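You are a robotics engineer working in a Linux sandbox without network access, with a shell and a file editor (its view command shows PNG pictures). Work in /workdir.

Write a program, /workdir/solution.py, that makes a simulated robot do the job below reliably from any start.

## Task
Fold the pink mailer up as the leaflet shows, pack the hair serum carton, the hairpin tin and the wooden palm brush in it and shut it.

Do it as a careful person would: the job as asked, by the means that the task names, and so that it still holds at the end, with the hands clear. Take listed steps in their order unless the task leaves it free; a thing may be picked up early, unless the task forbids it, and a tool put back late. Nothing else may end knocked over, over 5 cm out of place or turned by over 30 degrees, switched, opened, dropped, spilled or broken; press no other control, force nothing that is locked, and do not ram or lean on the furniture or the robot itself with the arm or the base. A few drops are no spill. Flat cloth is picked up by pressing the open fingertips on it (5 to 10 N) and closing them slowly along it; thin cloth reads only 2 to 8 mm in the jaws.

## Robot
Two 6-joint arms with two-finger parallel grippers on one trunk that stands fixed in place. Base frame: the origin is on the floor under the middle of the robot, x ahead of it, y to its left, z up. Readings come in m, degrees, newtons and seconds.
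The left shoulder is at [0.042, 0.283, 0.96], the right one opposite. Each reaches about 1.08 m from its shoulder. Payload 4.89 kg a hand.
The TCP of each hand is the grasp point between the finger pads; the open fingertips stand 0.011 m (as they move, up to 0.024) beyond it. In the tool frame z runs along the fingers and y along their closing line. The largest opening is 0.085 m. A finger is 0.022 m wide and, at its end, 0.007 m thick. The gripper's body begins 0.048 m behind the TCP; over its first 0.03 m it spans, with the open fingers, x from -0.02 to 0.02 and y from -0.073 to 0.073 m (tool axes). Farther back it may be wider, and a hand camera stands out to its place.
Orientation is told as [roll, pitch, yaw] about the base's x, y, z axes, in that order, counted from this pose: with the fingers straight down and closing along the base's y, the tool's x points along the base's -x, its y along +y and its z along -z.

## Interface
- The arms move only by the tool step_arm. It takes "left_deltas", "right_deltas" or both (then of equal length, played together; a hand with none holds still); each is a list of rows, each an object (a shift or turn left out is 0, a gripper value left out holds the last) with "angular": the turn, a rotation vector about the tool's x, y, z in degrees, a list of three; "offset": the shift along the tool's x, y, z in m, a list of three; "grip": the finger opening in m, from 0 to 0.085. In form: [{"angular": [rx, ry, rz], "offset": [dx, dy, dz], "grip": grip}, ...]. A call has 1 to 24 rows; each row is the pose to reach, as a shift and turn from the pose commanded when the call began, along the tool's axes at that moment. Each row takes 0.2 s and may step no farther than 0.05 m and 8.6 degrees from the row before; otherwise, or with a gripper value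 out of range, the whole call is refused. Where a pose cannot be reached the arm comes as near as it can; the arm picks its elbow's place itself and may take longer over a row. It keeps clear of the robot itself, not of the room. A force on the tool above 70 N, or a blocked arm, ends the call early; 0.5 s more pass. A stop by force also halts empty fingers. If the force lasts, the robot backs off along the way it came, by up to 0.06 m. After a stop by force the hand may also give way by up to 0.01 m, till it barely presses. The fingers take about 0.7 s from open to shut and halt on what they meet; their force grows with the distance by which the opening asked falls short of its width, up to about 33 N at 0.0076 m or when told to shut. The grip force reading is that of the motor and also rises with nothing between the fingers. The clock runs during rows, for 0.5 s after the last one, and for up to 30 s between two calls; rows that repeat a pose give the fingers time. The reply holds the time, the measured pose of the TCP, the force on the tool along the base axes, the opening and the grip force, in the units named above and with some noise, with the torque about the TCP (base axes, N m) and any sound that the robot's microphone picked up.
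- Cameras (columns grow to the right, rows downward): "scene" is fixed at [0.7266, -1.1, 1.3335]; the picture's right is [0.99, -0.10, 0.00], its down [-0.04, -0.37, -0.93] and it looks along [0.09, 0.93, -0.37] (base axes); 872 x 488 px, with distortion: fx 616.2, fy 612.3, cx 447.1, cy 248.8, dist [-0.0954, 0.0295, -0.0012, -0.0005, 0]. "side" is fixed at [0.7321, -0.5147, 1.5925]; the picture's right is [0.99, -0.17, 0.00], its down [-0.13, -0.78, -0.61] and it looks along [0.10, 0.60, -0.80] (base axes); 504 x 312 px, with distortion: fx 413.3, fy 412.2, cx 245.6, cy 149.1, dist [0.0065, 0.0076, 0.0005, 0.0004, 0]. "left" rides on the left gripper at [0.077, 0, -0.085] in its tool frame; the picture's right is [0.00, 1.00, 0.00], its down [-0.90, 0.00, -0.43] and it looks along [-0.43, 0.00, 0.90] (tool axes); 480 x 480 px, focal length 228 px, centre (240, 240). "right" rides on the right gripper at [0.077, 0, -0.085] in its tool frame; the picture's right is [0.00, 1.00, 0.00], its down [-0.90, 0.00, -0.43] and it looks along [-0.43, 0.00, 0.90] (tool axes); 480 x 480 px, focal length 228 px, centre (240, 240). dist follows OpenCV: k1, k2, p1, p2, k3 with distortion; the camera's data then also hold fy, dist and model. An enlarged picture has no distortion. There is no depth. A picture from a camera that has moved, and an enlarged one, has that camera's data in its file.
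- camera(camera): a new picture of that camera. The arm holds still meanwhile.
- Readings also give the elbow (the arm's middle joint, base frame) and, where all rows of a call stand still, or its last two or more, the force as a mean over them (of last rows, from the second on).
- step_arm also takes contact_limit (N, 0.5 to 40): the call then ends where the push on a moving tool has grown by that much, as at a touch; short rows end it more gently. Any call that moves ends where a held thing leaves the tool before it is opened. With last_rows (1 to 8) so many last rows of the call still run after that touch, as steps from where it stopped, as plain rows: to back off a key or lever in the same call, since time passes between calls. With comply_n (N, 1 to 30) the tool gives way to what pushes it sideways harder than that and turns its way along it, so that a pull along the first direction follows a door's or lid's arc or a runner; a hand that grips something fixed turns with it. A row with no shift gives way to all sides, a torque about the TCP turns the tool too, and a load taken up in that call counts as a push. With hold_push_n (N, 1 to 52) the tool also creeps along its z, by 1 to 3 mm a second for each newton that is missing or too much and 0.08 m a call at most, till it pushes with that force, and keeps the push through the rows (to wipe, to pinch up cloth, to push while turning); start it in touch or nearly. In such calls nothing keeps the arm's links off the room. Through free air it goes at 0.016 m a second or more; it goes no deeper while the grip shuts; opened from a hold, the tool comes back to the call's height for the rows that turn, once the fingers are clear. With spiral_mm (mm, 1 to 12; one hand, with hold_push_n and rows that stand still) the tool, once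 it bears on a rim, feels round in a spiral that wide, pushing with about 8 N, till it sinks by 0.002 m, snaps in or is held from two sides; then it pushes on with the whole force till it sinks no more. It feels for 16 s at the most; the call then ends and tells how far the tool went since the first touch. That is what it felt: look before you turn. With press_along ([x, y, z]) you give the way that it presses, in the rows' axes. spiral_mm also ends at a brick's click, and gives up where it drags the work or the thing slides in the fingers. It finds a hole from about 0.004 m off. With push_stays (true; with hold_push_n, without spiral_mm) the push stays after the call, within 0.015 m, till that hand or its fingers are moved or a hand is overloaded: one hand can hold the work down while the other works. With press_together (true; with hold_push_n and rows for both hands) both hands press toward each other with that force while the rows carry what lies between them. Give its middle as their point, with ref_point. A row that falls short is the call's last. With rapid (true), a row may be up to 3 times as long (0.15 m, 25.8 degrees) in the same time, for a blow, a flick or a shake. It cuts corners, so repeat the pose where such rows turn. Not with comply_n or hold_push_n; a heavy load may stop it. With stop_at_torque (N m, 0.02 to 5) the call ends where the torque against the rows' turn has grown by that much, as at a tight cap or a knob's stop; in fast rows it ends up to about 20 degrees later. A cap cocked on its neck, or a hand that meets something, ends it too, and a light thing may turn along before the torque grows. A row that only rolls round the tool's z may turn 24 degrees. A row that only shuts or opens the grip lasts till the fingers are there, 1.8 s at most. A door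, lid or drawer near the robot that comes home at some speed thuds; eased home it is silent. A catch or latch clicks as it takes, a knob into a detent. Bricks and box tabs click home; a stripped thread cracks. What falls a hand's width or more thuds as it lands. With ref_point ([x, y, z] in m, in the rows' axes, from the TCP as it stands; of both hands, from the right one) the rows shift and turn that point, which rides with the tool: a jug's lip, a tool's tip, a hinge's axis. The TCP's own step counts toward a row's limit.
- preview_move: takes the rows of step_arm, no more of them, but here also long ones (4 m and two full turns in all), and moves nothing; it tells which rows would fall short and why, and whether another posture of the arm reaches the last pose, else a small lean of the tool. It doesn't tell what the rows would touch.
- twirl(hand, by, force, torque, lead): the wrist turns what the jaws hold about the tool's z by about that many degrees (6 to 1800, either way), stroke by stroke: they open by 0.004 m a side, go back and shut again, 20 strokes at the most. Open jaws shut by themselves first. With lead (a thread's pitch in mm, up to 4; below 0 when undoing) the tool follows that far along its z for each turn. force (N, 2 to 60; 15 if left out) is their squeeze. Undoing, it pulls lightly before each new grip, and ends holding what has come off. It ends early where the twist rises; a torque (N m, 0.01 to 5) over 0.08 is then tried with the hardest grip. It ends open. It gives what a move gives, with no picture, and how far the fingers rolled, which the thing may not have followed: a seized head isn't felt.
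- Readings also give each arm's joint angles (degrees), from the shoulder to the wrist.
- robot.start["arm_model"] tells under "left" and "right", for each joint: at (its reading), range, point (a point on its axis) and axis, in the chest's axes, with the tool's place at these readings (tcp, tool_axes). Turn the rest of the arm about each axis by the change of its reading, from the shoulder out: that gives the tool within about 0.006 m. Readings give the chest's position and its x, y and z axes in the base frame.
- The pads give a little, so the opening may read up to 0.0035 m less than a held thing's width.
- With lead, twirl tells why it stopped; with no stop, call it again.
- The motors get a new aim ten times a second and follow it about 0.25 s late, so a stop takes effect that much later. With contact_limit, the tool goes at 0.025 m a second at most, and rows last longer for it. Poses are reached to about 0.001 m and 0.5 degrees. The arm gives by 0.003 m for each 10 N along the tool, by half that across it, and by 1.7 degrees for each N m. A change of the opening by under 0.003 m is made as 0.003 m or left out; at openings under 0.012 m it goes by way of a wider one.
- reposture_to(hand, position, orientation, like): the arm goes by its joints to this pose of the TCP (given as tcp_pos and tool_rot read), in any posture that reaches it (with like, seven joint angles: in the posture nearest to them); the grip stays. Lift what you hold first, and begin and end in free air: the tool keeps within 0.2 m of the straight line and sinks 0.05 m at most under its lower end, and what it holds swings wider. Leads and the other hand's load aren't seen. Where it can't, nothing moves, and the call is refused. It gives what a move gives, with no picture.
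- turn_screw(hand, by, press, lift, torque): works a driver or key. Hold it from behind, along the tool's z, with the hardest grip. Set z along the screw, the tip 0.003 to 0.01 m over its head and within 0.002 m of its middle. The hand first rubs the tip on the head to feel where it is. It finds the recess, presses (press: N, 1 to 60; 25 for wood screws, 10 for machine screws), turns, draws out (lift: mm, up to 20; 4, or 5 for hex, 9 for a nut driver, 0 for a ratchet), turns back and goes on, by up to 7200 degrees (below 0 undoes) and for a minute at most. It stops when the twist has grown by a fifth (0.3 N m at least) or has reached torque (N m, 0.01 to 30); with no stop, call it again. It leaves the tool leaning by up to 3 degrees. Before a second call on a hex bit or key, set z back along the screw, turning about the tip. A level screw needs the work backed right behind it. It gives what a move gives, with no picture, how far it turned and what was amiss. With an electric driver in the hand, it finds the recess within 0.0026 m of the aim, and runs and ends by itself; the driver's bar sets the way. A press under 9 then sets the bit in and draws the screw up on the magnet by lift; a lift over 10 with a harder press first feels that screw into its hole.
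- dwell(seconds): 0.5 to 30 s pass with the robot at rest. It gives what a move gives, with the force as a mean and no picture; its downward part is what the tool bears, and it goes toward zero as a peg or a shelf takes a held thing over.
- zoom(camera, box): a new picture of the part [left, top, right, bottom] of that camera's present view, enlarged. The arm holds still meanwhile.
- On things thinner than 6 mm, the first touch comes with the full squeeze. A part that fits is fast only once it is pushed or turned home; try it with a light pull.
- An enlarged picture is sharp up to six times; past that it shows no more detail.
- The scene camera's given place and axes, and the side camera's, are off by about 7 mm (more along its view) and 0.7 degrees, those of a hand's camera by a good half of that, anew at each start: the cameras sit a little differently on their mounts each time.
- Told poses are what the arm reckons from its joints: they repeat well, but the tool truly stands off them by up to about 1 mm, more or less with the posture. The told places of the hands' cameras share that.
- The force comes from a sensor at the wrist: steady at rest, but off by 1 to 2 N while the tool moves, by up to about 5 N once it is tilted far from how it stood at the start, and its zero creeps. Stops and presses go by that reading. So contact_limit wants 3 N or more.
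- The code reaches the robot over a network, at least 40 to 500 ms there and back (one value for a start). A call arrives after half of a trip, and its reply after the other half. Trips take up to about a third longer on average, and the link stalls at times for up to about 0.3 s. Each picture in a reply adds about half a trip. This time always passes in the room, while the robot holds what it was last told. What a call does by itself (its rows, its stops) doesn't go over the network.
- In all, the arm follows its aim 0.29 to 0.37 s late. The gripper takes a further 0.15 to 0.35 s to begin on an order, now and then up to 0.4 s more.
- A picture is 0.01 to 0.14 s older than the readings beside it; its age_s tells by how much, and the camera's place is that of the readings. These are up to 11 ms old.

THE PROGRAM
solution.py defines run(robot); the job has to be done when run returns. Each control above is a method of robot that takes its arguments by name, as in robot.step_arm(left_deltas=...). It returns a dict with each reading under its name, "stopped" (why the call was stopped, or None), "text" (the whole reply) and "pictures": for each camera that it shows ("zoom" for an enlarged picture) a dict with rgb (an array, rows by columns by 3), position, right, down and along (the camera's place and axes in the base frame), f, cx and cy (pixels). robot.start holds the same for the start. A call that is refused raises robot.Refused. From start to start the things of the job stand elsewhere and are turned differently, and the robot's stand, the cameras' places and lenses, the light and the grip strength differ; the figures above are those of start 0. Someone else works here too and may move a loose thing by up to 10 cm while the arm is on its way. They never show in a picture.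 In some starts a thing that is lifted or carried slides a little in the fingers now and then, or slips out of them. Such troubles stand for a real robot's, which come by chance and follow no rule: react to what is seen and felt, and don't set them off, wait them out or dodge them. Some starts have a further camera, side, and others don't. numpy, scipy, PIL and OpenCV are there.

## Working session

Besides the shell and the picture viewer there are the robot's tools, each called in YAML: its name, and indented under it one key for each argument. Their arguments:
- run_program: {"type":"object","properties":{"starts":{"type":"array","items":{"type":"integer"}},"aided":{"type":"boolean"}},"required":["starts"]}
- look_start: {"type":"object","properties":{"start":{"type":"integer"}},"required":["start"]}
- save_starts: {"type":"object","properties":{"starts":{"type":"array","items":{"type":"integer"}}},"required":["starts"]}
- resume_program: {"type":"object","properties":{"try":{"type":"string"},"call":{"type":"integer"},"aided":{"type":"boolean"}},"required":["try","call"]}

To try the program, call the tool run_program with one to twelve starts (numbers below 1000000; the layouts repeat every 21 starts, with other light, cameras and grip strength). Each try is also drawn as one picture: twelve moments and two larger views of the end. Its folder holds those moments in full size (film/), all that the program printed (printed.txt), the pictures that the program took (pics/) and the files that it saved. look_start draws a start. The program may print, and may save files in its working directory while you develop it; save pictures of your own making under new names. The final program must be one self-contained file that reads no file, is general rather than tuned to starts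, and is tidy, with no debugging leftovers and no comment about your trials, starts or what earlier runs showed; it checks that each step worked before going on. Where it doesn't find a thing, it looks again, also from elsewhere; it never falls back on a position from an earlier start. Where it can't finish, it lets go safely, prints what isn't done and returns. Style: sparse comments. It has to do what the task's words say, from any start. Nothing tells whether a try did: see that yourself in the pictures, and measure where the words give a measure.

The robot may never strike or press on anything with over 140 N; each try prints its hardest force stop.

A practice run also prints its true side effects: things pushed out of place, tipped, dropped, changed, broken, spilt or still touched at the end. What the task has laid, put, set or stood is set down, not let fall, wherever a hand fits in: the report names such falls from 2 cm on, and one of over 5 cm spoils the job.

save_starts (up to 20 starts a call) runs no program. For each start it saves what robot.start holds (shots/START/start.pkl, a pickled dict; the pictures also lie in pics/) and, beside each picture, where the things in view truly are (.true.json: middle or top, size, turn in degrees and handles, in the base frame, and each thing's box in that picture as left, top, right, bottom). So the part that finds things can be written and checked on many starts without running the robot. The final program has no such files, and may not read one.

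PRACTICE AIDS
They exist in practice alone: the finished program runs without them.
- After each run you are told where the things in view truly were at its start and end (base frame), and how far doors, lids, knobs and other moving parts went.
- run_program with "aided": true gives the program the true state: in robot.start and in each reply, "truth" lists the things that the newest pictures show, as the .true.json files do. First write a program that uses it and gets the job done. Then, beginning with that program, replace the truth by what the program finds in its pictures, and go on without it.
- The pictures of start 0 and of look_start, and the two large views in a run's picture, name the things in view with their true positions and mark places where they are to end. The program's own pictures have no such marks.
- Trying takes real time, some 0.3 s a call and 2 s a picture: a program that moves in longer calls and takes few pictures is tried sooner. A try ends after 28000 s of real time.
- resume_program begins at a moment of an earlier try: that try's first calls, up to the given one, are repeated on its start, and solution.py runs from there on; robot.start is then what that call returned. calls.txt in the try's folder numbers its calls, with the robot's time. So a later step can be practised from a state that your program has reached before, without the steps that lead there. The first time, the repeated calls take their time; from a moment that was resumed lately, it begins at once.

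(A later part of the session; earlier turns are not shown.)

```bash
cd /workdir && cat src/b_vision.py; cat dev/build.py; cat dev/last.sh dev/brief.sh
```

```text
# ---- The mailer's shape. On the flat blank u runs from the front wall toward the lid, v to the left.

def oblong(u0, u1, v0, v1):
    return [(u0, v0), (u1, v0), (u1, v1), (u0, v1)]


class Panel:
    """A convex piece of the blank; its first corner lies on the crease that joins it to its parent."""

    def __init__(self, parent, outward, outline):
        self.parent = parent
        self.corners = np.column_stack([outline, np.zeros(len(outline))])
        self.axis = np.cross([*outward, 0], Z)
        sides = np.roll(self.corners, -1, 0) - self.corners
        lengths = np.linalg.norm(sides, axis=1)
        self.normals = np.cross(sides, Z) / lengths[:, None] * np.sign(np.cross(sides[0], sides[1])[2])
        self.offsets = (self.normals * self.corners).sum(1)
        spots = [(i, d / n) for i, n in enumerate(lengths) for d in np.arange(0.004, n - 0.003, 0.005)]
        self.rim = np.array([self.corners[i] + k * sides[i] for i, k in spots])
        self.out = self.normals[[i for i, _ in spots]]
        self.crease = np.zeros(len(spots), bool)

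    def holds(self, points):
        return (points @ self.normals.T < self.offsets).all(-1)


def blank():
    tuck = [(0.2205, 0.082), (0.265, 0.082), (0.2775, 0.0768), (0.2825, 0.064)]
    ear = np.array([(0.054, 0.095), (0.117, 0.095), (0.117, 0.118), (0.102, 0.1415), (0.054, 0.1415)])
    wing = [(0.122, 0.087), (0.214, 0.087), (0.19, 0.146), (0.166, 0.146), (0.145, 0.133), (0.128, 0.111)]
    inner = [(-0.0487, 0.174), (0.0487, 0.174), (0.0455, 0.24), (-0.0455, 0.24)]
    panels = {'base': Panel(None, (1, 0), oblong(-0.0515, 0.0515, -0.098, 0.098)),
              'front': Panel('base', (-1, 0), oblong(-0.0515, -0.12, -0.095, 0.095)),
              'back': Panel('base', (1, 0), oblong(0.0515, 0.121, -0.095, 0.095)),
              'lid': Panel('back', (1, 0), oblong(0.121, 0.2205, -0.087, 0.087)),
              'tuck': Panel('lid', (1, 0), tuck + [(u, -v) for u, v in tuck[::-1]])}
    for side, s in SIDE.items():
        for name, parent, outline in (('front ear', 'front', ear * (-1, 1)), ('back ear', 'back', ear),
                                      ('wing', 'lid', wing),
                                      ('outer', 'base', oblong(-0.0525, 0.0525, 0.098, 0.167)),
                                      ('top', side + ' outer', oblong(-0.0525, 0.0525, 0.167, 0.174)),
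                                      ('inner', side + ' top', inner)):
            panels[f'{side} {name}'] = Panel(parent, (0, s), np.array(outline) * (1, s))
    for panel in panels.values():
        if panel.parent:
            for a, b in ((panel, panels[panel.parent]), (panels[panel.parent], panel)):
                a.crease |= b.holds(a.rim + 0.001 * a.out)
    return panels


PANELS = blank()
FLAT = {name: 0.0 for name in PANELS if name != 'base'}


def placed(box):
    """Turn and shift of each panel into the base frame; box holds x, y, yaw and each crease's angle."""
    places = {'base': (rot(Z, box['yaw']), np.array([box['x'], box['y'], TABLE + CARD / 2]))}
    for name, panel in PANELS.items():
        if panel.parent:
            R, t = places[panel.parent]
            Q = rot(panel.axis, box[name])
            places[name] = (R @ Q, t + R @ (panel.corners[0] - Q @ panel.corners[0]))
    return places


def mailer_shape(box):
    return [PANELS[name].corners @ R.T + t for name, (R, t) in placed(box).items()]


def first_hit(places, eye, points):
    """How far along the rays from eye to points (1 at the points) the card is first met."""
    nearest = np.full(len(points), np.inf)
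    for name, (R, t) in places.items():
        start, rays = (eye - t) @ R, (points - eye) @ R
        k = -start[2] / np.where(np.abs(rays[:, 2]) < 1e-9, 1e-9, rays[:, 2])
        hit = (k > 0) & PANELS[name].holds(start + k[:, None] * rays)
        nearest[hit] = np.minimum(nearest[hit], k[hit])
    return nearest


# ---- Seeing.

def sample(image, pixels):
    return map_coordinates(image, [pixels[..., 1] - 0.5, pixels[..., 0] - 0.5], order=1, cval=np.nan)


def ramp(value, low, high):
    return np.clip((value - low) / (high - low), 0, 1)


def disc(size):
    return cv2.getStructuringElement(cv2.MORPH_ELLIPSE, (size, size))


class View:
    """A hand camera's picture. error is the camera's shift and turn on its mount, tint its colour cast."""

    def __init__(self, picture, camera, error, tint):
        self.camera = camera
        self.f, self.centre = picture['f'], np.array([picture['cx'], picture['cy']])
        self.told = np.array(picture['position']), np.array([picture[k] for k in ('right', 'down', 'along')]).T
        self.correct(error)
        self.rgb = cv2.GaussianBlur(picture['rgb'].astype(np.float32), (0, 0), 0.8)
        self.balance(tint)

    def correct(self, error):
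        position, axes = self.told
        self.eye, self.axes = position + axes @ error[:3], axes @ cv2.Rodrigues(error[3:])[0]

    def balance(self, tint):
        r, g, b = np.log(self.rgb + 10).transpose(2, 0, 1)
        red, blue, light = r - g - tint[0], b - g - tint[1], self.rgb.max(2)
        self.red, self.blue, self.light = red, blue, light
        self.pink = 2 * ramp(red + 0.6 * blue, -0.05, 0.33) * ramp(blue, -0.4, -0.25) - 1
        pink = ramp(self.pink, 0, 0.5)
        teal = ramp(-red, 0.15, 0.3) * ramp(-blue, -0.18, -0.1)
        yellow = ramp(-blue - red, 0.22, 0.32) * ramp(-blue, 0.36, 0.44) * ramp(red, -0.05, 0.02)
        spots = cv2.morphologyEx(r, cv2.MORPH_BLACKHAT, disc(11))
        bristles = cv2.morphologyEx(ramp(spots, 0.2, 0.35), cv2.MORPH_CLOSE, disc(21))
        bristles *= ramp(cv2.blur(red, (15, 15)), 0.06, 0.12) * ramp(-cv2.blur(blue, (15, 15)), 0.08, 0.15)
        brown = np.maximum(ramp(red, 0.17, 0.25) * ramp(-blue, 0.22, 0.32), bristles)
        brown *= 1 - cv2.morphologyEx(yellow, cv2.MORPH_CLOSE, disc(15)) * ramp(-red, -0.28, -0.2)
        wood = ramp(-blue, 0.12, 0.2) * ramp(-self.pink, 0, 0.5)
        rest = np.maximum(np.maximum(wood, pink), 0.2 * (light > 70))
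        self.evidence = {name: colour - (1 - colour) * rest
                         for name, colour in (('mailer', pink), ('carton', teal), ('tin', yellow), ('brush', brown))}

    def project(self, points):
        q = (points - self.eye) @ self.axes
        return self.centre + self.f * q[..., :2] / np.maximum(q[..., 2:], 0.01)

    def cover(self, polygons):
        mask = np.zeros(self.light.shape, np.uint8)
        for polygon in polygons:
            cv2.fillConvexPoly(mask, cv2.convexHull(np.int32(8 * self.project(polygon) - 4)), 1, shift=3)
        return mask


def overlap(views, thing, polygons):
    """Pixels that speak for the thing, less those that speak against it, within its outline."""
    total = 0.0
    for view in views:
        mask = view.cover(polygons)
        total += cv2.mean(view.evidence[thing], mask)[0] * cv2.countNonZero(mask)
    return total


def climb(score, state, steps, rounds=3):
    """Pattern search over the entries of state that steps names; the steps halve in each round."""
    best = score(state)
    for scale in 0.5 ** np.arange(rounds):
        for _ in range(12):
            before = best
            for key, step in steps.items():
                for sign in (1, -1):
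                    trial = {**state, key: state[key] + sign * scale * step}
                    value = score(trial)
                    if value > best:
                        state, best = trial, value
                        break
            if best == before:
                break
    return state


def edges(view, box):
    """Points of the card's outline where this view should show pink meeting something else."""
    places, parts = placed(box), []
    for index, (name, panel) in enumerate(PANELS.items()):
        R, t = places[name]
        rays = panel.rim - (view.eye - t) @ R
        rays /= np.linalg.norm(rays, axis=1, keepdims=True)
        along = np.cross(Z, panel.out)
        across = np.cross(along, rays)
        across *= np.sign((across * panel.out).sum(1, keepdims=True)) / np.linalg.norm(across, axis=1, keepdims=True)
        rim = panel.rim + CARD / 2 * np.where(panel.crease[:, None], across, -np.sign(rays[:, 2:]) * Z)
        cut = ~panel.crease & ((rays * panel.out).sum(1) < -0.6)
        part = (np.full(len(rim), index), rim, rim @ R.T + t, across @ R.T, along @ R.T, cut)
        parts.append([column[np.abs(rays[:, 2]) > 0.15] for column in part])
    index, local, points, outward, tangent, cut = map(np.concatenate, zip(*parts))
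    distance = np.linalg.norm(points - view.eye, axis=1)
    beyond = first_hit(places, view.eye, points + 0.005 * outward)
    pixels = view.project(points)
    keep = ((first_hit(places, view.eye, points) > 1 - 0.002 / distance)
            & (np.isinf(beyond) | cut & (beyond > 1 + 0.01 / distance))
            & ((pixels > 3) & (pixels < np.array(view.light.shape[::-1]) - 3)).all(1))
    points, pixels = points[keep], pixels[keep]
    normal = (view.project(points + 0.001 * tangent[keep]) - pixels) @ [[0, 1], [-1, 0]]
    normal /= np.linalg.norm(normal, axis=1, keepdims=True)
    normal *= 1000 * (normal * (view.project(points + 0.001 * outward[keep]) - pixels)).sum(1, keepdims=True)
    return {'index': index[keep], 'local': local[keep], 'pixels': pixels, 'normal': normal}


def match(view, edge, span):
    """Distance along each edge's normal to the nearest place where the pink ends; nan where there is none."""
    steps = np.arange(-span - 0.002, span + 0.0021, 0.0004)
    profile = sample(view.pink, edge['pixels'][:, None] + edge['normal'][:, None] * steps[:, None])
    here, after = profile[:, 5:-5], profile[:, 6:-4]
    ends = (here > 0) & (after <= 0) & (profile[:, :-10] > 0.4) & (np.minimum(profile[:, 8:-2], profile[:, 10:]) < -0.2)
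    found = np.where(ends, steps[5:-5] + 0.0004 * here / np.maximum(here - after, 1e-6), np.inf)
    best = found[np.arange(len(found)), np.abs(found).argmin(1)]
    return np.where(np.isfinite(best), best, np.nan)


def fit(views, box, slack, errors=None):
    """Moves the entries of box that slack names (with how far each may be off) onto the pictures' edges.
    With errors, a dict by camera, the cameras' mounting errors are fitted too."""
    keys, cameras = list(slack), list(errors or ())
    sigma = np.array([slack[k] for k in keys] + ([0.004] * 3 + [0.008] * 3) * len(cameras))
    prior = np.concatenate([[box[k] for k in keys], np.zeros(6 * len(cameras))])

    def unpack(z):
        values = prior + sigma * z
        for camera, error in zip(cameras, values[len(keys):].reshape(-1, 6)):
            errors[camera] = error
            for view in views:
                if view.camera == camera:
                    view.correct(error)
        return {**box, **dict(zip(keys, values))}

    def misses(z):
        R, t = map(np.array, zip(*placed(unpack(z)).values()))
        out = []
        for view, edge, shift in pairs:
            pixels = view.project((R[edge['index']] @ edge['local'][..., None])[..., 0] + t[edge['index']])
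            out.append(((pixels - edge['pixels']) * edge['normal']).sum(1) / (edge['normal'] ** 2).sum(1) - shift)
        return np.concatenate(out)

    z = np.zeros(len(sigma))
    for span in (0.012, 0.008, 0.005, 0.003, 0.002):
        now, pairs = unpack(z), []
        for view in views:
            edge = edges(view, now)
            shift = match(view, edge, span)
            found = ~np.isnan(shift)
            pairs.append((view, {k: v[found] for k, v in edge.items()}, shift[found]))
        miss = misses(z)
        J = np.column_stack([(misses(z + 1e-3 * d) - miss) / 1e-3 for d in np.eye(len(z))])
        step = np.zeros(len(z))
        for _ in range(6):
            weight = 0.003 ** -2 / (1 + ((miss + J @ step) / (span / 3)) ** 2)
            step = -np.linalg.solve(J.T * weight @ J + np.eye(len(z)), J.T * weight @ miss + z)
        z += step
    return unpack(z)


def agreement(views, box, span=0.0025):
    """Of the outline's points that aren't hidden, the shares that the pictures bear out and that they deny."""
    good = bad = 0
    for view in views:
        edge = edges(view, box)
        found = ~np.isnan(match(view, edge, span))
        inside = sample(view.evidence['mailer'], edge['pixels'] - 0.004 * edge['normal'])
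        good += found.sum()
        bad += (~found & (np.abs(inside) > 0.5)).sum()
    return good / (good + bad + 10), bad / (good + bad + 10)


def refind(views, box, loose, strides=(0.008, 4)):
    """The mailer's place and its loose creases, starting from what was expected."""
    steps = {'x': strides[0], 'y': strides[0], 'yaw': strides[1], **{name: 12 for name in loose}}

    def score(state):
        return overlap(views, 'mailer', mailer_shape(state)) - 20 * sum(abs(state[k] - box[k]) / steps[k] for k in steps)

    return fit(views, climb(score, box, steps), {'x': 0.005, 'y': 0.005, 'yaw': 2, **{name: 8 for name in loose}})


def search(views, box, loose, turns):
    """As refind, for a mailer that may lie anywhere near."""
    def score(state):
        return overlap(views, 'mailer', mailer_shape(state))

    shifts = (-0.1, -0.05, 0, 0.05, 0.1)
    starts = [max(({**box, 'x': box['x'] + dx, 'y': box['y'] + dy, 'yaw': box['yaw'] + turn}
                   for dx in shifts for dy in shifts), key=score) for turn in turns]
    starts = sorted(starts, key=score)[-4:]
    best = max((climb(score, start, {'x': 0.024, 'y': 0.024, 'yaw': 10}) for start in starts), key=score)
    return refind(views, best, loose)


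# ---- The goods.

class Good:
    """coloured: the heights between which it shows its colour; hold: the fingertips' height above its foot."""

    def __init__(self, length, width, height, corner, coloured, hold):
        self.width, self.height, self.hold = width, height, hold
        rim = [((length / 2 - corner[0]) * np.sign(cosd(a)) + corner[0] * cosd(a),
                (width / 2 - corner[1]) * np.sign(sind(a)) + corner[1] * sind(a)) for a in np.arange(5, 360, 10)]
        self.points = np.array([(u, v, z) for v, u in rim for z in coloured])


GOODS = {'carton': Good(0.1, 0.034, 0.018, (0, 0), (0, 0.018), 0.009),
         'tin': Good(0.071, 0.046, 0.016, (0.008, 0.008), (0.013, 0.016), 0.005),
         'brush': Good(0.087, 0.046, 0.018, (0.0435, 0.023), (0.001, 0.009), 0.0015)}


def good_shape(name, item):
    return [GOODS[name].points @ rot(Z, item['yaw']).T + [item['x'], item['y'], item['z']]]


def spot_good(view, name, foot):
    """The best place for this good on a level at height foot, and how much of it shows its colour there."""
    def score(item):
        return overlap([view], name, good_shape(name, item))

    scale = view.f / (view.eye[2] - foot)
    glow = cv2.GaussianBlur(np.maximum(view.evidence[name], 0), (0, 0), 0.02 * scale)
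    row, column = np.unravel_index(glow.argmax(), glow.shape)
    ray = view.axes @ [*(np.array([column, row]) + 0.5 - view.centre) / view.f, 1]
    x, y, _ = view.eye + ray * (foot + 0.01 - view.eye[2]) / min(ray[2], -0.1)
    starts = [{'x': x, 'y': y, 'z': foot, 'yaw': yaw} for yaw in (-60, 0, 60)]
    item = max((climb(score, start, {'x': 0.008, 'y': 0.008, 'yaw': 16}, 5) for start in starts), key=score)
    share = score(item) / max(cv2.countNonZero(view.cover(good_shape(name, item))), 200)
    return {**item, 'yaw': wrap(item['yaw'], 180)}, share
"""build.py [final | FROM RUN] [upto=N]"""
import sys, glob, pickle
src = ''.join(open(f).read() for f in sorted(glob.glob('/workdir/src/*.py')))
a = [x for x in sys.argv[1:] if '=' not in x]; o = dict(x.split('=', 1) for x in sys.argv[1:] if '=' in x)
lines = src.split('\n')
def ln(text): return next(i + 1 for i, l in enumerate(lines) if text in l)
trace = [tuple(ln(t) for t in part.split('..')) for part in o['trace'].split(';;')] if 'trace' in o else []
if a != ['final']:
    state = open(f'/workdir/runs/{a[1]}/state{a[0]}.pkl', 'rb').read() if a else None
    if state: print('resume at call', pickle.loads(state)['n'])
    src += f"\n_FROM = {a[0] if a else 0}; _UPTO = {o.get('upto', 99)}; _STATE = {state!r}\n_TRACE = {trace!r}; _CAMS = {o.get('cams', [('scene', [330, 170, 770, 416])])}; _FILTER = {o.get('filter', '').split(',')!r}\n" + open('/workdir/dev/hook.py').read()
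if 'patch' in o: src += f"\n_ARG = {o.get('arg')}\n" + open('/workdir/dev/' + o['patch'] + '.py').read()
open('/workdir/solution.py', 'w').write(src)
#!/bin/bash
# last.sh [N runs] [width]
for d in $(ls -dtr /workdir/runs/* | tail -${1:-1}); do echo "##### $d"; grep -v -E '^(Setback|The mailer|Gave up)' $d/printed.txt | tail -12; cut -c1-${2:-200} $d/log.txt; done
#!/bin/bash
# brief.sh [N runs]: only what is unusual
for d in $(ls -dtr /workdir/runs/* | tail -${1:-1}); do echo "##### $d"; grep -v -E '^(Setback|The mailer|Gave up)' $d/printed.txt | tail -12
python3 - $d <<'PY'
import sys,re
L=open(sys.argv[1]+'/log.txt').read().split('\n'); step=''; shown=None; last=''
for l in L:
    if l.startswith('=='): step=l; continue
    odd = l.startswith('>>>') or 'confirm' in l or ('heard' in l and 'click' not in l) or 'reach' in l or 'stopped' in l and 'held thing' not in l
    m=re.search(r'ag=([\d.]+)/(\d) d=\(([-\d.]+),([-\d.]+),([-\d.]+)\)',l)
    if m and (float(m[1])<0.78 or max(abs(float(m[i])) for i in (3,4))>2.5 or abs(float(m[5]))>1.5): odd=True
    if any(abs(int(a)-int(b))>8 for a,b in re.findall(r'=(-?\d+)/(-?\d+) ?',re.sub(r'ag=\S+','',l))): odd=True
    m=re.search(r'sh=([\d.]+) d=\(([-\d.]+),([-\d.]+),([-\d.]+)\).*tilt=(\d+)',l)
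    if m and (float(m[1])<0.45 or max(abs(float(m[i])) for i in (2,3))>3 or abs(float(m[4]))>6 or int(m[5])>3): odd=True
    if 'click' in l: print('   click', re.search(r'F=\[.*?\] w=\S+',l)[0], end=';')
    if odd:
        if shown!=step: print('\n'+step); shown=step
        if l.startswith('>>> Setback') and last and 'look' in last: print('  (prev)'+last[:190])
        print(l[:190]); last=''
    else: last=l
print()
PY
done
```

```bash
cd /workdir && sed -n 305,418p src/d_job.py; cat dev/hook.py; cat dev/snap.py
```

```text
        self.move('left', holder(0.008, 0), holder(0.008, 20))
        self.move('left', holder(-0.011, 20), step=0.003, hold=2)
        self.move('right', (np.array([0.5, -0.1, 0.92]), rot(Y, -45) @ DOWN, 0.0))
        self.move('right', *(shifted(wall(0), by) for by in ([-0.09, 0, 0.06], [-0.08, 0, -0.02], [0, 0, -0.02], 0)), step=0.03)
        self.expect({'back': 86, 'left back ear': -28, 'right back ear': -28, 'lid': -37})
        self.move('right', *map(wall, range(5, 171, 5)), hold=2)
        self.arms.dwell(8 + 6 * self.tries)
        self.move('right', *map(wall, range(170, 69, -10)), shifted(wall(70), [-0.1, -0.03, 0]),
                  (np.array([0.5, -0.15, 0.95]), DOWN, None))
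        self.move('left', holder(0.01, 20), holder(0.01, 5), holder(0.14, 5), step=0.02)
        self.look('left')
        self.check('back', 74, 108)

    def fold_ears(self, hand):
        s, other, goal = SIDE[hand], OTHER[hand], (0.7, 0.21, 0)
        if not self.is_at(*goal, 0.02):
            self.let_go('right')
            self.park('right')
            self.swing(goal, 25)
            self.look('right')
            if not self.is_at(*goal, 0.02):
                raise Setback('the mailer slipped')
        if not self.holds[other]:
            self.let_go(hand)
            self.move(hand, self.frame.tips([0, 0.24 * s, 0.16], DOWN))
            self.move(other, self.frame.tips([-0.05, -0.12 * s, 0.16], DOWN))
            self.hold_front(other)
        F = self.frame
        out = F.axes @ (s * Y)

        def ear(end, angle, r=0.036, back=0.0):
            inward = -end * X
            along, normal = s * Y * cosd(angle) + inward * sind(angle), inward * cosd(angle) - s * Y * sind(angle)
            R = rot(X, -55 * s) @ rot(Z, 90 * s + 25 * s * end * np.interp(angle, [50, 100], [1, 0])) @ DOWN
            return F.pushing([end * 0.0515, s * 0.095, 0.0185] + r * along - 0.0015 * normal - back * inward, normal, R)

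        names = {-1: hand + ' front ear', 1: hand + ' back ear'}
        for end, name in names.items():
            if self.box[name] < 78:
                ready = ear(end, 0, 0.028, 0.045)
                self.move(hand, shifted(ready, 0.07 * out + 0.1 * Z), shifted(ready, 0.05 * out + 0.005 * Z), ready)
                self.move(hand, ear(end, 0, 0.032), *(ear(end, a) for a in range(10, 161, 10)), step=0.01, hold=6 + 15 * self.tries)
                self.move(hand, ear(end, 120), ear(end, 90), shifted(ear(end, 90), 0.09 * out + 0.03 * Z), step=0.02)
                self.expect({name: 88})
        self.move(hand, shifted(self.arms.aim[hand], 0.08 * Z))
        self.look(hand)
        for name in names.values():
            self.check(name, 76, 112)

    def fold_side(self, hand):
        """Outer wall up, over the ears, inner wall down, till its tab clicks into the base."""
        s, other, first = SIDE[hand], OTHER[hand], not self.latched
        if self.box[hand + ' outer'] > 82 and self.box[hand + ' top'] + self.box[hand + ' inner'] > 160:
            return self.note_latched(hand)
        self.hold_side(other, 0.032)
        self.let_go(hand)
        if first:
            # Pressing the clamped ears down squares the front and back walls.
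            self.arms.press(other, -Z, self.arms.force(other), 24, 0.022)
            self.expect({'front': 90, 'back': 90, other + ' front ear': 90, other + ' back ear': 90})
        self.look(hand)
        F, u = self.frame, -0.022
        upright = rot(X, 0.5 * s) @ rot(Z, -90 * s) @ DOWN

        def inner(outer, fold, r, R, u=u):
            top = np.array([0.098 + 0.069 * cosd(outer), 0.0015 + 0.069 * sind(outer)])
            v, z = top + 0.007 * np.array([cosd(outer + 10), sind(outer + 10)]) + r * np.array([cosd(outer + fold), sind(outer + fold)])
            normal = np.array([0, -s * sind(outer + fold), cosd(outer + fold)])
            return F.pushing([u, s * v, z] - 0.0015 * normal, normal, R)

        def jaws(outside, z, opening):
            return F.tips([0.03, s * (outside - opening / 2), z], RAKED, opening)

        edge = np.array([u, 0.24 * s, 0])
        beside = F.pushing(edge + 0.006 * s * Y, -s * Y, upright)
        self.move(hand, F.tips([u, 0.26 * s, 0.14], DOWN), shifted(beside, 0.08 * Z))
        level = self.feel(hand, beside) - 0.0002
        self.expect({f'{hand} {name}': 90 for name in ('outer', 'top', 'inner')})
        self.lift_edge(hand, F, edge, s * Y, upright, level, 9, 0.069, 60)
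        # Pushed from below, with its folds still open, the strip rises as a whole.
        sweep = [(0, 60, 0.042, 20), (0, 60, 0.035, 35), *((a, 60, 0.032, 35) for a in range(10, 61, 10)),
                 (70, 60, 0.032, 25), (80, 62, 0.034, 15), (90, 65, 0.038, 5), (90, 85, 0.047, 0)]
        self.move(hand, *(inner(*shape, rot(X, -s * tilt) @ upright) for *shape, tilt in sweep), step=0.008, hold=1)
        self.move(hand, inner(90, 85, 0.047, DOWN, -0.005), inner(90, 85, 0.047, RAKED, 0.025), step=0.01)
        self.move(hand, *(jaws(0.048 + w, 0.091, w) for w in (0.02, 0.04, 0.06)), hold=2)
        if first:
            self.move(other, (self.arms.pose(other)[0] - 0.003 * Z, self.arms.aim[other][1], None))
        self.holds[hand] = 'side'
        self.move(hand, jaws(0.108, 0.065, 0.06), jaws(0.104, 0.062, 0.048), jaws(0.102, 0.06, 0.036), jaws(0.102, 0.06, 0.036),
                  jaws(0.102, 0.038, 0.036), step=0.004, hold=1)
        self.move(hand, *(jaws(0.1003, 0.035, w) for w in (0.03, 0.022, 0.015, 0.012)), step=0.003, hold=2)
        self.move(hand, opened(self.arms.aim[hand], 0.0), hold=3)
        if not 0.007 < self.arms.width(hand) < 0.016:
            raise Setback(f'the {hand} side wall is not between the fingers')
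        self.let_go(other)
        self.move(hand, opened(self.arms.aim[hand], 0.013), hold=3)
        self.move(hand, opened(jaws(0.1003, 0.019, 0.012), None), step=0.003, hold=2)
        self.latch(hand)
        self.note_latched(hand)

    def note_latched(self, hand):
        self.latched.add(hand)
        self.expect({f'{hand} {name}': 90 for name in ('outer', 'top', 'inner', 'front ear', 'back ear')}, loose=False)
        self.expect({'front': 90, 'back': 90}, loose=False)

    def latch(self, hand):
        """The fingers, just snug, keep the tab over its slot while the palm bears on the wall's top."""
        self.arms.heard, rest, start = '', self.arms.force(hand), self.arms.aim[hand]
        for opening in (0.0093, 0.0085, 0.01, 0.009, 0.0097):
            self.move(hand, opened(start, None), step=0.004)
            for width in (0.0, opening):
                self.move(hand, opened(start, width), hold=3)
            for force in (20, 30, 40, 48):
                self.arms.press(hand, -Z, rest, force, 0.02)


# ======== development hook (not part of the final program)
import pickle as _pk, sys as _sys, time as _time, os as _os
_LOG = open('log.txt', 'w'); _print = print; _S = {'n': 0, 'truth': {}, 'views': [], 'looks': 0, 't': 0}
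def _log(*a): _LOG.write(' '.join(str(x) for x in a) + '\n'); _LOG.flush()
def print(*a): _log('>>>', *a); _print(*a)
_NAMES = {'front wall': 'front', 'back wall': 'back', 'lid': 'lid', 'tuck flap': 'tuck'}
for _s in SIDE:
    _NAMES.update({f'{_s} {a}': f'{_s} {b}' for a, b in (('front ear', 'front ear'), ('back ear', 'back ear'), ('outer wall', 'outer'), ('wall top', 'top'), ('inner wall', 'inner'), ('lid wing', 'wing'))})
def _short(n): return ''.join(w[0] for w in n.split()) if ' ' in n else n[:2]
class _Proxy:
    def __init__(s, robot): s._r = robot; s.start = robot.start; s.Refused = robot.Refused
    def __getattr__(s, name):
        f = getattr(s._r, name)
        def call(**k):
            r = f(**k); _S['n'] += 1; _S['t'] = r.get('time_s', _S['t'])
            if name == 'zoom':
                for t in r.get('truth') or []: _S['truth'][t['name'].replace('pink mailer ', '')] = t
            else:
                fr = _sys._getframe(1)
                while fr and fr.f_code.co_name in ('move', '_split', '_drop', 'dwell', 'call', 'view', 'park', 'press'): fr = fr.f_back
                extra = [l for l in r['text'].split('\n') if l and not l.startswith(('left_', 'right_', 'time_s', 'chest', 'left joints', 'right joints', 'stopped in'))]
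                h = 'left' if 'left_deltas' in k else 'right'; F = np.round(r[h + '_ft_force']).astype(int)
                line = f"   [{_S['n']}] {fr.f_code.co_name}:{fr.f_lineno} {h[0]} F={F} w={r[h + '_grip_width'] * 1000:.1f} z={(r[h + '_tcp_pos'][2] - .74) * 1000:.1f} {(r['stopped'] or '')[:70]} {';'.join(extra)[:120]}"
                if any(a <= fr.f_lineno <= b for a, b in _TRACE):
                    T = {}
                    for cam, box in _CAMS:
                        q = s._r.zoom(camera=cam, box=box); _S['n'] += 1
                        T.update({t['name'].replace('pink mailer ', ''): t for t in q.get('truth') or []})
                    line += ' | ' + ' '.join(f"{_short(_NAMES[n])}={t['now']:.1f}" for n, t in sorted(T.items()) if n in _NAMES and any(w in _NAMES[n] for w in _FILTER))
                    if 'pink mailer' in T: line += f" m={np.round(np.array(T['pink mailer']['centre']) * 1000, 1)}"
                    _log(line)
                _ALL.write(line + '\n'); _ALL.flush()
                if extra or r['stopped'] and 'held thing' not in r['stopped'] and 'contact_limit' not in k: _log(line)
            return r
        return call
_ALL = open('all.txt', 'w')
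def _compare(job, tag):
    T = _S['truth']; b = job.box; s = ''
    if 'pink mailer' in T:
        m = T['pink mailer']; s = f"d=({(b['x'] - m['centre'][0]) * 1000:.1f},{(b['y'] - m['centre'][1]) * 1000:.1f},{wrap(b['yaw'] - m['yaw'] - 90, 180):.1f})"
    tr = {_NAMES[n]: t['now'] for n, t in T.items() if n in _NAMES}
    for n in FLAT:
        if n in job.loose or n in tr and abs(tr[n] - b[n]) > 5: s += f" {_short(n)}={b[n]:.0f}" + (f"/{tr[n]:.0f}" if n in tr else '')
    a = agreement(_S['views'], b) if _S['views'] else (0, 0)
    _log(f"  [{_S['n']}] {tag} ({b['x']:.3f},{b['y']:.3f},{b['yaw']:.0f}) ag={a[0]:.2f}/{len(_S['views'])} {s}")
_picture = Job.picture
_settle = Arms.settle
def _set(self, hand):
    d = (self.pose(hand)[0] - self.aim[hand][0]) * 1000; a = Rotation.from_matrix(self.pose(hand)[1] @ self.aim[hand][1].T).as_rotvec(degrees=True)
    _ALL.write(f'drift {hand[0]} {np.round(d, 1)} {np.linalg.norm(d):.1f} {np.linalg.norm(a):.2f}\n'); _settle(self, hand)
Arms.settle = _set
def _pic(self, hand, window=WIDE):
    v = _picture(self, hand, window); _S['views'].append(v); return v
Job.picture = _pic
def _dump(job, before, tag):
    _S['looks'] += 1
    _pk.dump({'tag': tag, 'before': before, 'box': job.box, 'loose': job.loose, 'truth': _S['truth'], 'errors': job.errors, 'tints': job.tints,
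              'views': [(v.camera, v.told, v.f, v.centre) for v in _S['views']]}, open(f"look{_S['looks']:02d}.pkl", 'wb'))
def _wrap(name):
    f = getattr(Job, name)
    def g(self, *a):
        _S['truth'] = {}; _S['views'] = []; before = dict(self.box or {})
        try: return f(self, *a)
        finally:
            if self.box:
                if name == 'confirm':
                    ag = agreement(_S['views'], self.box, 0.006); _ALL.write(f'confirm {ag}\n')
                    if ag[1] > 0.13 or ag[0] < 0.4: _log(f"  [{_S['n']}] confirm {a} {ag[0]:.2f} {ag[1]:.2f}")
                else: _compare(self, name + ''.join(' ' + x[0] for x in a[:1]))
                _dump(self, before, name)
    setattr(Job, name, g)
for _n in ('look', 'survey', 'confirm'): _wrap(_n)
_spot = spot_good; _GN = {'carton': 'hair serum carton', 'tin': 'hairpin tin', 'brush': 'wooden palm brush'}
def spot_good(view, name, foot):
    it, sh = _spot(view, name, foot); t = _S['truth'].get(_GN[name])
    _log(f"  [{_S['n']}] {name} ({it['x']:.3f},{it['y']:.3f},{it['yaw']:.0f}) sh={sh:.2f}" + (f" d=({(it['x'] - t['centre'][0]) * 1000:.0f},{(it['y'] - t['centre'][1]) * 1000:.0f},{wrap(it['yaw'] - t['yaw'] - 90, 180):.0f}) z={t['foot_top_z']} tilt={t['tilt']}" if t else ''))
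    return it, sh
_attempt = Job.attempt; _KEEP = ('errors', 'tints', 'box', 'seen', 'loose', 'holds', 'latched', 'packed')
def _att(self, step, *a):
    i = _S['step'] = _S.get('step', -1) + 1
    if i < _FROM: return
    if i > _UPTO: raise GiveUp('dev stop')
    if i == _FROM and _STATE:
        d = _pk.loads(_STATE); _S['n'] = d['n']; self.arms.aim = d['aim']; self.__dict__.update({k: d[k] for k in _KEEP if k in d})
        self.arms.dwell(0.5)
        self.packed = list(self.packed)
        if 'seen' not in d: self.seen = dict(self.box)
    if i: self.arms.dwell(0.5) if 'left_tcp_pos' not in self.arms.reply else 0
    _pk.dump({'n': _S['n'], 'aim': self.arms.aim, **{k: getattr(self, k) for k in _KEEP}}, open(f'state{i}.pkl', 'wb'))
    _log(f"== {i} {step.__name__} {' '.join(a)} call {_S['n']} t={_S['t']:.0f}")
    return _attempt(self, step, *a)
Job.attempt = _att
_init = Arms.__init__
def _ini(self, robot):
    if 'left_tcp_pos' not in robot.start: robot.start = robot.dwell(seconds=0.5)
    _init(self, robot)
Arms.__init__ = _ini
_run = run
def run(robot): _run(_Proxy(robot))
_move = Arms.move
def _split(self, hand, *poses, **k):
    no = _sys._getframe(1).f_lineno
    if len(poses) > 1 and any(a <= no <= b for a, b in _TRACE):
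        for p in poses: r = _move(self, hand, p, **{**k, 'hold': max(1, k.get('hold', 0) if p is poses[-1] else 1)})
        return r
    return _move(self, hand, *poses, **k)
Arms.move = _split
_m2 = Arms.move
def _drop(self, hand, *poses, **k):
    fr = _sys._getframe(1); r = _m2(self, hand, *poses, **k)
    if fr.f_code.co_name == _ARG[0] and hand in _ARG[1]:
        T = {}
        for cam, box in _ARG[2]:
            q = self.robot._r.zoom(camera=cam, box=box); _S['n'] += 1
            T.update({t['name'].replace('pink mailer ', ''): t for t in q.get('truth') or []})
        m = T.get('pink mailer')
        _log(f"  [{_S['n']}] :{fr.f_lineno} {hand[0]} F={np.round(self.force(hand))} L={np.round(self.force('left'))} w={self.width(hand) * 1000:.0f} " + ' '.join(f"{_short(_NAMES[n])}={t['now']:.0f}" for n, t in sorted(T.items()) if n in _NAMES and any(w in _NAMES[n] for w in _FILTER)) + (f" m={np.round(np.array(m['centre']) * 1000)} {m['yaw']}" if m else ''))
    return r
Arms.move = _drop
```

resume_program:
  try: "047_start34"
  call: 286
  aided: true

```text
start 34: the program ran to its end; ended at 821 s after 94 calls; force stops 0; side effects: none; picture: runs/049_start34/film.png
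truly, at the start (base frame, m): pink mailer middle [0.741, 0.171, 0.741], turned -98.0 degrees; hair serum carton middle [0.817, -0.178, 0.757], turned -101.0 degrees; pink mailer inside top [0.745, 0.17, 0.743], turned -98.0 degrees; hairpin tin middle [0.732, -0.167, 0.756], turned -94.0 degrees; wooden palm brush middle [0.901, -0.189, 0.757], turned -91.0 degrees; pink mailer front wall middle [0.656, 0.182, 0.741], turned to 0.0 degrees (shut 90.0, open 0.0); pink mailer left front ear middle [0.673, 0.299, 0.741], turned to -0.0 degrees (shut 90.0, open 0.0); pink mailer left outer wall middle [0.759, 0.303, 0.741], turned to -0.0 degrees (shut 90.0, open 0.0); pink mailer right front ear middle [0.642, 0.066, 0.741], turned to -0.0 degrees (shut 90.0, open 0.0); pink mailer left wall top middle [0.764, 0.34, 0.741], turned to -0.0 degrees (shut 90.0, open 0.0); pink mailer left inner wall middle [0.769, 0.377, 0.741], turned to -0.0 degrees (shut 90.0, open 0.0); pink mailer right outer wall middle [0.723, 0.039, 0.741], turned to -0.0 degrees (shut 90.0, open 0.0); pink mailer back wall middle [0.827, 0.159, 0.741], turned to -0.0 degrees (shut 90.0, open 0.0); pink mailer left back ear middle [0.841, 0.276, 0.741], turned to 0.0 degrees (shut 90.0, open 0.0); pink mailer right wall top middle [0.718, 0.002, 0.741], turned to -0.0 degrees (shut 90.0, open 0.0); goods board middle [0.817, -0.178, 0.744], turned -97.0 degrees
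truly, at the end (base frame, m): pink mailer middle [0.731, 0.099, 0.741], turned -91.0 degrees; hair serum carton middle [0.732, 0.099, 0.752], turned -91.0 degrees; pink mailer inside top [0.735, 0.099, 0.743], turned -91.0 degrees; hairpin tin middle [0.729, 0.1, 0.769], turned -90.0 degrees; wooden palm brush middle [0.727, 0.1, 0.786], turned -92.0 degrees; pink mailer left wall top middle [0.732, 0.194, 0.811], turned to 86.0 degrees (shut 90.0, open 0.0); pink mailer left front ear middle [0.703, 0.195, 0.775], turned to 89.4 degrees (shut 90.0, open 0.0); pink mailer left outer wall middle [0.732, 0.198, 0.776], turned to 89.6 degrees (shut 90.0, open 0.0); pink mailer left inner wall middle [0.732, 0.191, 0.777], turned to 93.4 degrees (shut 90.0, open 0.0); pink mailer left lid wing middle [0.734, 0.184, 0.784], turned to 94.9 degrees (shut 90.0, open 0.0); pink mailer left back ear middle [0.76, 0.194, 0.774], turned to 89.5 degrees (shut 90.0, open 0.0); pink mailer right wall top middle [0.73, 0.004, 0.811], turned to 90.2 degrees (shut 90.0, open 0.0); goods board middle [0.817, -0.178, 0.744], turned -97.0 degrees; pink mailer right front ear middle [0.7, 0.005, 0.775], turned to 89.4 degrees (shut 90.0, open 0.0); pink mailer front wall middle [0.679, 0.1, 0.776], turned to 89.3 degrees (shut 90.0, open 0.0); pink mailer tuck flap middle [0.682, 0.1, 0.776], turned to 88.7 degrees (shut 90.0, open 0.0)
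truly, parts that move: pink mailer front wall turns from 90 (shut) to 0 (open) degrees: 0 at the start, 0 to 151.9 on the way, 89.3 at the end; pink mailer left front ear turns from 90 (shut) to 0 (open) degrees: -0 at the start, -47.4 to 157.2 on the way, 89.4 at the end; pink mailer left outer wall turns from 90 (shut) to 0 (open) degrees: -0 at the start, -0.1 to 90.4 on the way, 89.6 at the end; pink mailer right front ear turns from 90 (shut) to 0 (open) degrees: -0 at the start, -47.4 to 159.5 on the way, 89.4 at the end; pink mailer left wall top turns from 90 (shut) to 0 (open) degrees: -0 at the start, -0.5 to 89.8 on the way, 86 at the end; pink mailer left inner wall turns from 90 (shut) to 0 (open) degrees: -0 at the start, -0 to 131.3 on the way, 93.4 at the end; pink mailer right outer wall turns from 90 (shut) to 0 (open) degrees: -0 at the start, -0.6 to 90.4 on the way, 89.6 at the end; pink mailer back wall turns from 90 (shut) to 0 (open) degrees: -0 at the start, -0 to 153.5 on the way, 91.1 at the end
The mailer is folded, packed and shut.
```

```bash
cd /workdir && dev/last.sh 1 170
```

```text
##### /workdir/runs/049_start34
== 10 fold_wing left call 287 t=593
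  [297] look l (0.704,0.121,8) ag=0.91/2 d=(0.9,0.2,-0.3) li=-37/-35
  [309] look l (0.703,0.121,8) ag=0.90/2 d=(0.5,-0.3,-0.4) li=-37/-37 lw=97/95
== 11 fold_tuck  call 309 t=647
  [323] look r (0.692,0.115,-8) ag=0.91/2 d=(1.6,1.7,0.3) li=-37/-37 lw=94/95
  [333] look r (0.692,0.115,-8) ag=0.92/2 d=(1.6,1.8,0.2) li=-37/-38 tu=52/51 lw=95/95
== 12 fold_wing right call 333 t=698
  [345] look r (0.692,0.115,-8) ag=0.92/2 d=(0.8,1.9,0.2) li=-37/-37 tu=52/50 lw=95/95 rw=98/98
== 13 shut  call 345 t=733
  [356] :1123 r F=[-0.  3. -2.] L=[-4.  4. 20.] w=0 lw=95 li=-37 rw=98 m=[731.  99. 741.] -90.0
  [358] :1125 r F=[ 1. -1.  1.] L=[-4.  5. 19.] w=0 lw=95 li=-37 rw=98 tu=50 m=[731.  99. 743.] -90.0
  [360] :1127 r F=[ 1.  2. -2.] L=[-2.  3. 19.] w=73 lw=95 li=27 rw=98 tu=50 m=[731.  99. 742.] -91.0
  [362] :1131 r F=[-2.  7.  2.] L=[-1.  2. 18.] w=39 lw=95 li=43 rw=98 tu=115 m=[731.  99. 741.] -90.0
  [364] :1132 r F=[-1.  7.  1.] L=[-1.  2. 19.] w=40 lw=95 rw=98 tu=115 m=[732.  99. 741.] -90.0
  [366] :1133 r F=[ 2.  2. -0.] L=[-2.  3. 19.] w=71 lw=95 li=58 rw=98 tu=108 m=[731.  99. 741.] -91.0
  [368] :1137 r F=[-0.  1.  1.] L=[-1.  3. 18.] w=71 lw=95 rw=98 m=[731.  99. 741.] -91.0
  [371] :1139 r F=[-0.  3. -2.] L=[-0.  4. 18.] w=71 lw=95 li=91 tu=89 m=[731.  99. 741.] -91.0
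  [379] look r (0.731,0.102,-1) ag=0.90/3 d=(0.2,2.5,0.0) li=89/91 tu=90/89 lw=95 rw=98/98
>>> The mailer is folded, packed and shut.
```

View /workdir/runs/049_start34/film.png

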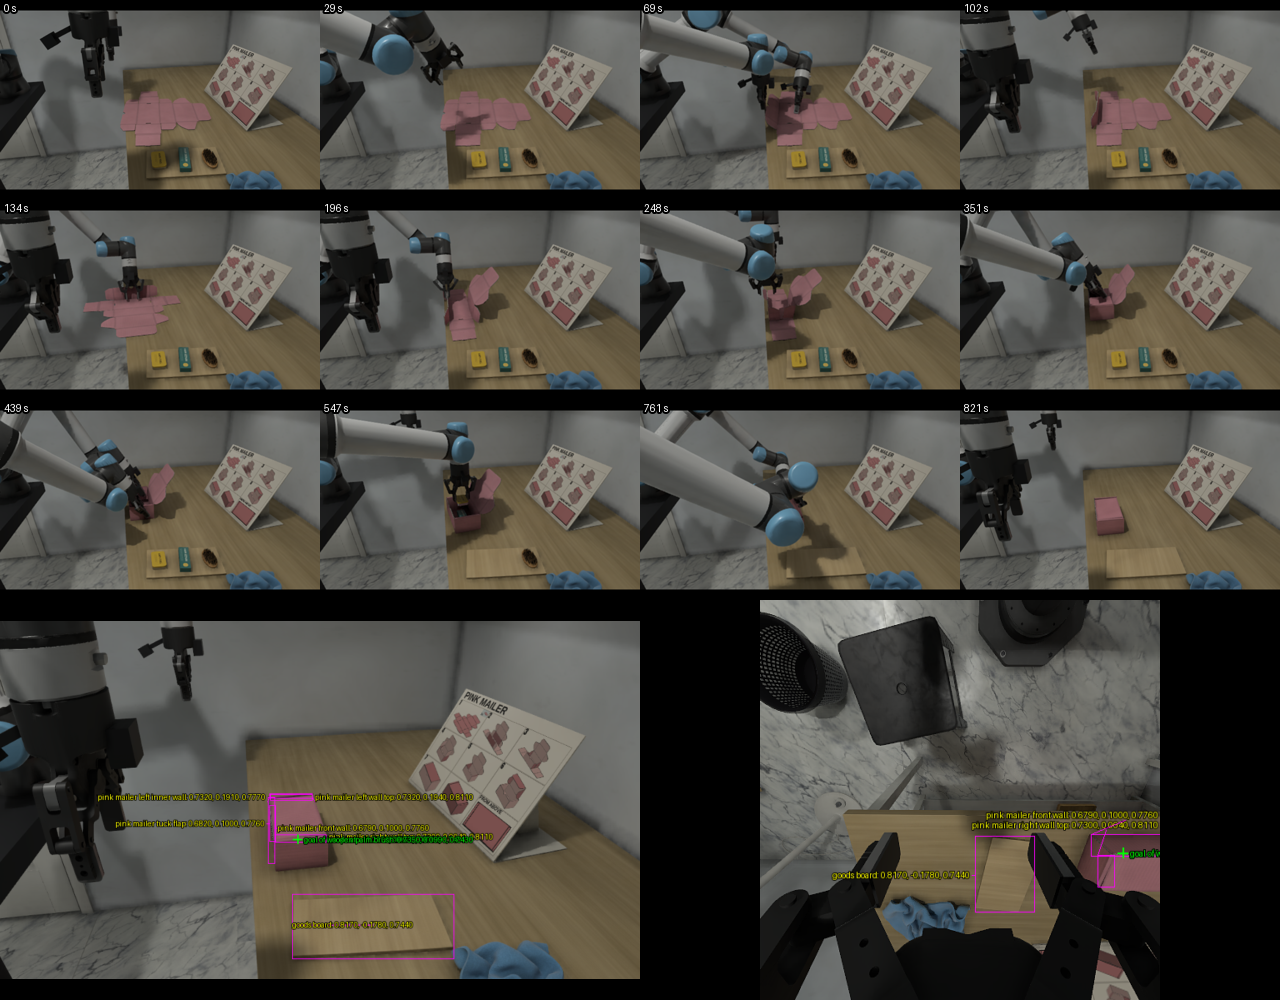

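```bash
cd /workdir && ls; ls runs | tail -30; ls *.png dev/*.png 2>/dev/null | head -30; python3 dev/build.py 10 047_start40 patch=snap "arg=('shut','right',[('scene',[380,150,640,330])])" filter=lid,tuck,wing
```

```text
dev
pics
runs
shots
solution.py
src
start0
036_start5
037_start5
038_start5
039_start5
040_start1
040_start16
040_start2
041_start24
041_start25
041_start27
041_start28
041_start29
041_start31
042_start24
043_start27
044_start27
045_start27
046_start27
047_start32
047_start33
047_start34
047_start35
047_start36
047_start38
047_start39
047_start40
047_start41
047_start42
048_start40
049_start34
resume at call 302
```

resume_program:
  try: "047_start40"
  call: 302
  aided: true

```text
start 40: the program ran to its end; ended at 853 s after 96 calls; force stops 0; side effects: none; picture: runs/050_start40/film.png
truly, at the start (base frame, m): pink mailer middle [0.757, 0.189, 0.741], turned -93.0 degrees; hair serum carton middle [0.81, -0.157, 0.757], turned -100.0 degrees; pink mailer inside top [0.761, 0.189, 0.743], turned -93.0 degrees; hairpin tin middle [0.726, -0.148, 0.756], turned -93.0 degrees; wooden palm brush middle [0.895, -0.165, 0.757], turned -90.0 degrees; pink mailer front wall middle [0.671, 0.193, 0.741], turned to 0.0 degrees (shut 90.0, open 0.0); pink mailer left front ear middle [0.678, 0.311, 0.741], turned to -0.0 degrees (shut 90.0, open 0.0); pink mailer right front ear middle [0.666, 0.076, 0.741], turned to -0.0 degrees (shut 90.0, open 0.0); goods board middle [0.81, -0.157, 0.744], turned -96.0 degrees; pink mailer left outer wall middle [0.764, 0.322, 0.741], turned to -0.0 degrees (shut 90.0, open 0.0); pink mailer left wall top middle [0.766, 0.359, 0.741], turned to -0.0 degrees (shut 90.0, open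 0.0); pink mailer right outer wall middle [0.75, 0.056, 0.741], turned to -0.0 degrees (shut 90.0, open 0.0); pink mailer right inner wall middle [0.746, -0.019, 0.741], turned to -0.0 degrees (shut 90.0, open 0.0); pink mailer left inner wall middle [0.768, 0.396, 0.741], turned to -0.0 degrees (shut 90.0, open 0.0); pink mailer right wall top middle [0.748, 0.018, 0.741], turned to -0.0 degrees (shut 90.0, open 0.0); pink mailer back wall middle [0.843, 0.184, 0.741], turned to -0.0 degrees (shut 90.0, open 0.0)
truly, at the end (base frame, m): pink mailer middle [0.73, 0.1, 0.741], turned -90.0 degrees; hair serum carton middle [0.731, 0.097, 0.752], turned -90.0 degrees; pink mailer inside top [0.734, 0.1, 0.743], turned -90.0 degrees; hairpin tin middle [0.73, 0.1, 0.769], turned -90.0 degrees; wooden palm brush middle [0.727, 0.099, 0.786], turned -91.0 degrees; pink mailer left wall top middle [0.73, 0.195, 0.81], turned to 90.7 degrees (shut 90.0, open 0.0); pink mailer left front ear middle [0.701, 0.195, 0.775], turned to 89.4 degrees (shut 90.0, open 0.0); pink mailer left outer wall middle [0.73, 0.198, 0.776], turned to 89.6 degrees (shut 90.0, open 0.0); pink mailer left inner wall middle [0.73, 0.191, 0.777], turned to 88.7 degrees (shut 90.0, open 0.0); pink mailer left lid wing middle [0.732, 0.185, 0.783], turned to 94.7 degrees (shut 90.0, open 0.0); pink mailer left back ear middle [0.758, 0.195, 0.774], turned to 89.5 degrees (shut 90.0, open 0.0); pink mailer right wall top middle [0.73, 0.004, 0.811], turned to 89.1 degrees (shut 90.0, open 0.0); goods board middle [0.81, -0.157, 0.744], turned -96.0 degrees; pink mailer right front ear middle [0.7, 0.005, 0.775], turned to 89.4 degrees (shut 90.0, open 0.0); pink mailer front wall middle [0.678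, 0.1, 0.776], turned to 89.3 degrees (shut 90.0, open 0.0); pink mailer tuck flap middle [0.681, 0.1, 0.775], turned to 88.1 degrees (shut 90.0, open 0.0)
truly, parts that move: pink mailer front wall turns from 90 (shut) to 0 (open) degrees: 0 at the start, 0 to 150.1 on the way, 89.3 at the end; pink mailer left front ear turns from 90 (shut) to 0 (open) degrees: -0 at the start, -40.3 to 162.4 on the way, 89.4 at the end; pink mailer right front ear turns from 90 (shut) to 0 (open) degrees: -0 at the start, -40.3 to 158.5 on the way, 89.4 at the end; pink mailer left outer wall turns from 90 (shut) to 0 (open) degrees: -0 at the start, -0.1 to 90.4 on the way, 89.6 at the end; pink mailer left wall top turns from 90 (shut) to 0 (open) degrees: -0 at the start, -0.3 to 92.1 on the way, 90.7 at the end; pink mailer right outer wall turns from 90 (shut) to 0 (open) degrees: -0 at the start, -0.6 to 90.5 on the way, 89.6 at the end; pink mailer right inner wall turns from 90 (shut) to 0 (open) degrees: -0 at the start, -0 to 134.6 on the way, 90.3 at the end; pink mailer left inner wall turns from 90 (shut) to 0 (open) degrees: -0 at the start, -0 to 132.4 on the way, 88.7 at the end
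The mailer is folded, packed and shut.
```

```bash
cd /workdir && dev/last.sh 1 170; ls runs/001* runs/002* | head -40; ls runs/001*/pics runs/002*/pics | head -40
```

```text
##### /workdir/runs/050_start40
== 10 fold_wing left call 303 t=622
  [313] look l (0.705,0.120,8) ag=0.92/2 d=(1.5,-1.2,-0.1) li=-37/-36
  [325] look l (0.704,0.120,8) ag=0.90/2 d=(0.9,-1.5,-0.1) li=-39/-39 lw=96/95
== 11 fold_tuck  call 325 t=675
  [339] look r (0.690,0.112,-8) ag=0.90/2 d=(1.4,-0.4,0.2) li=-39/-39 lw=94/95
  [349] look r (0.691,0.111,-8) ag=0.92/2 d=(1.6,0.4,0.1) li=-40/-40 tu=53/51 lw=95/95
== 12 fold_wing right call 349 t=726
  [361] look r (0.691,0.112,-8) ag=0.93/2 d=(1.5,0.2,0.1) li=-39/-39 tu=53/50 lw=95/95 rw=96/96
== 13 shut  call 361 t=762
  [372] :1123 r F=[ 1.  2. -0.] L=[-7.  0. 18.] w=0 lw=95 li=-39 rw=96 m=[729. 100. 741.] -90.0
  [374] :1125 r F=[ 2. -1.  0.] L=[-6.  1. 18.] w=0 lw=95 li=-38 rw=96 tu=50 m=[729. 100. 743.] -90.0
  [376] :1127 r F=[3. 0. 0.] L=[-3.  0. 16.] w=73 lw=95 li=27 rw=96 tu=50 m=[729. 100. 741.] -90.0
  [380] :1131 r F=[-1.  2.  2.] L=[-2. -0.  2.] w=40 lw=95 li=44 rw=96 tu=113 m=[731. 100. 741.] -90.0
  [382] :1132 r F=[-1.  2.  4.] L=[-2. -0.  2.] w=40 lw=95 rw=96 m=[731. 100. 741.] -89.0
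  [384] :1133 r F=[ 4. -0.  3.] L=[-2. -0.  3.] w=71 lw=95 li=58 rw=95 tu=108 m=[730. 100. 741.] -90.0
  [386] :1137 r F=[1. 2. 2.] L=[-2. -0.  2.] w=70 lw=95 rw=95 m=[730. 100. 741.] -90.0
  [389] :1139 r F=[ 2.  2. -1.] L=[-2.  0.  3.] w=70 lw=95 li=92 tu=88 m=[730. 100. 741.] -90.0
  [397] look r (0.731,0.100,-0) ag=0.85/3 d=(0.7,0.2,-0.1) li=89/92 tu=90/88 lw=95 rw=96/95
>>> The mailer is folded, packed and shut.ls: cannot access 'runs/001*': No such file or directory
ls: cannot access 'runs/002*': No such file or directory
ls: cannot access 'runs/001*/pics': No such file or directory
ls: cannot access 'runs/002*/pics': No such file or directory
```

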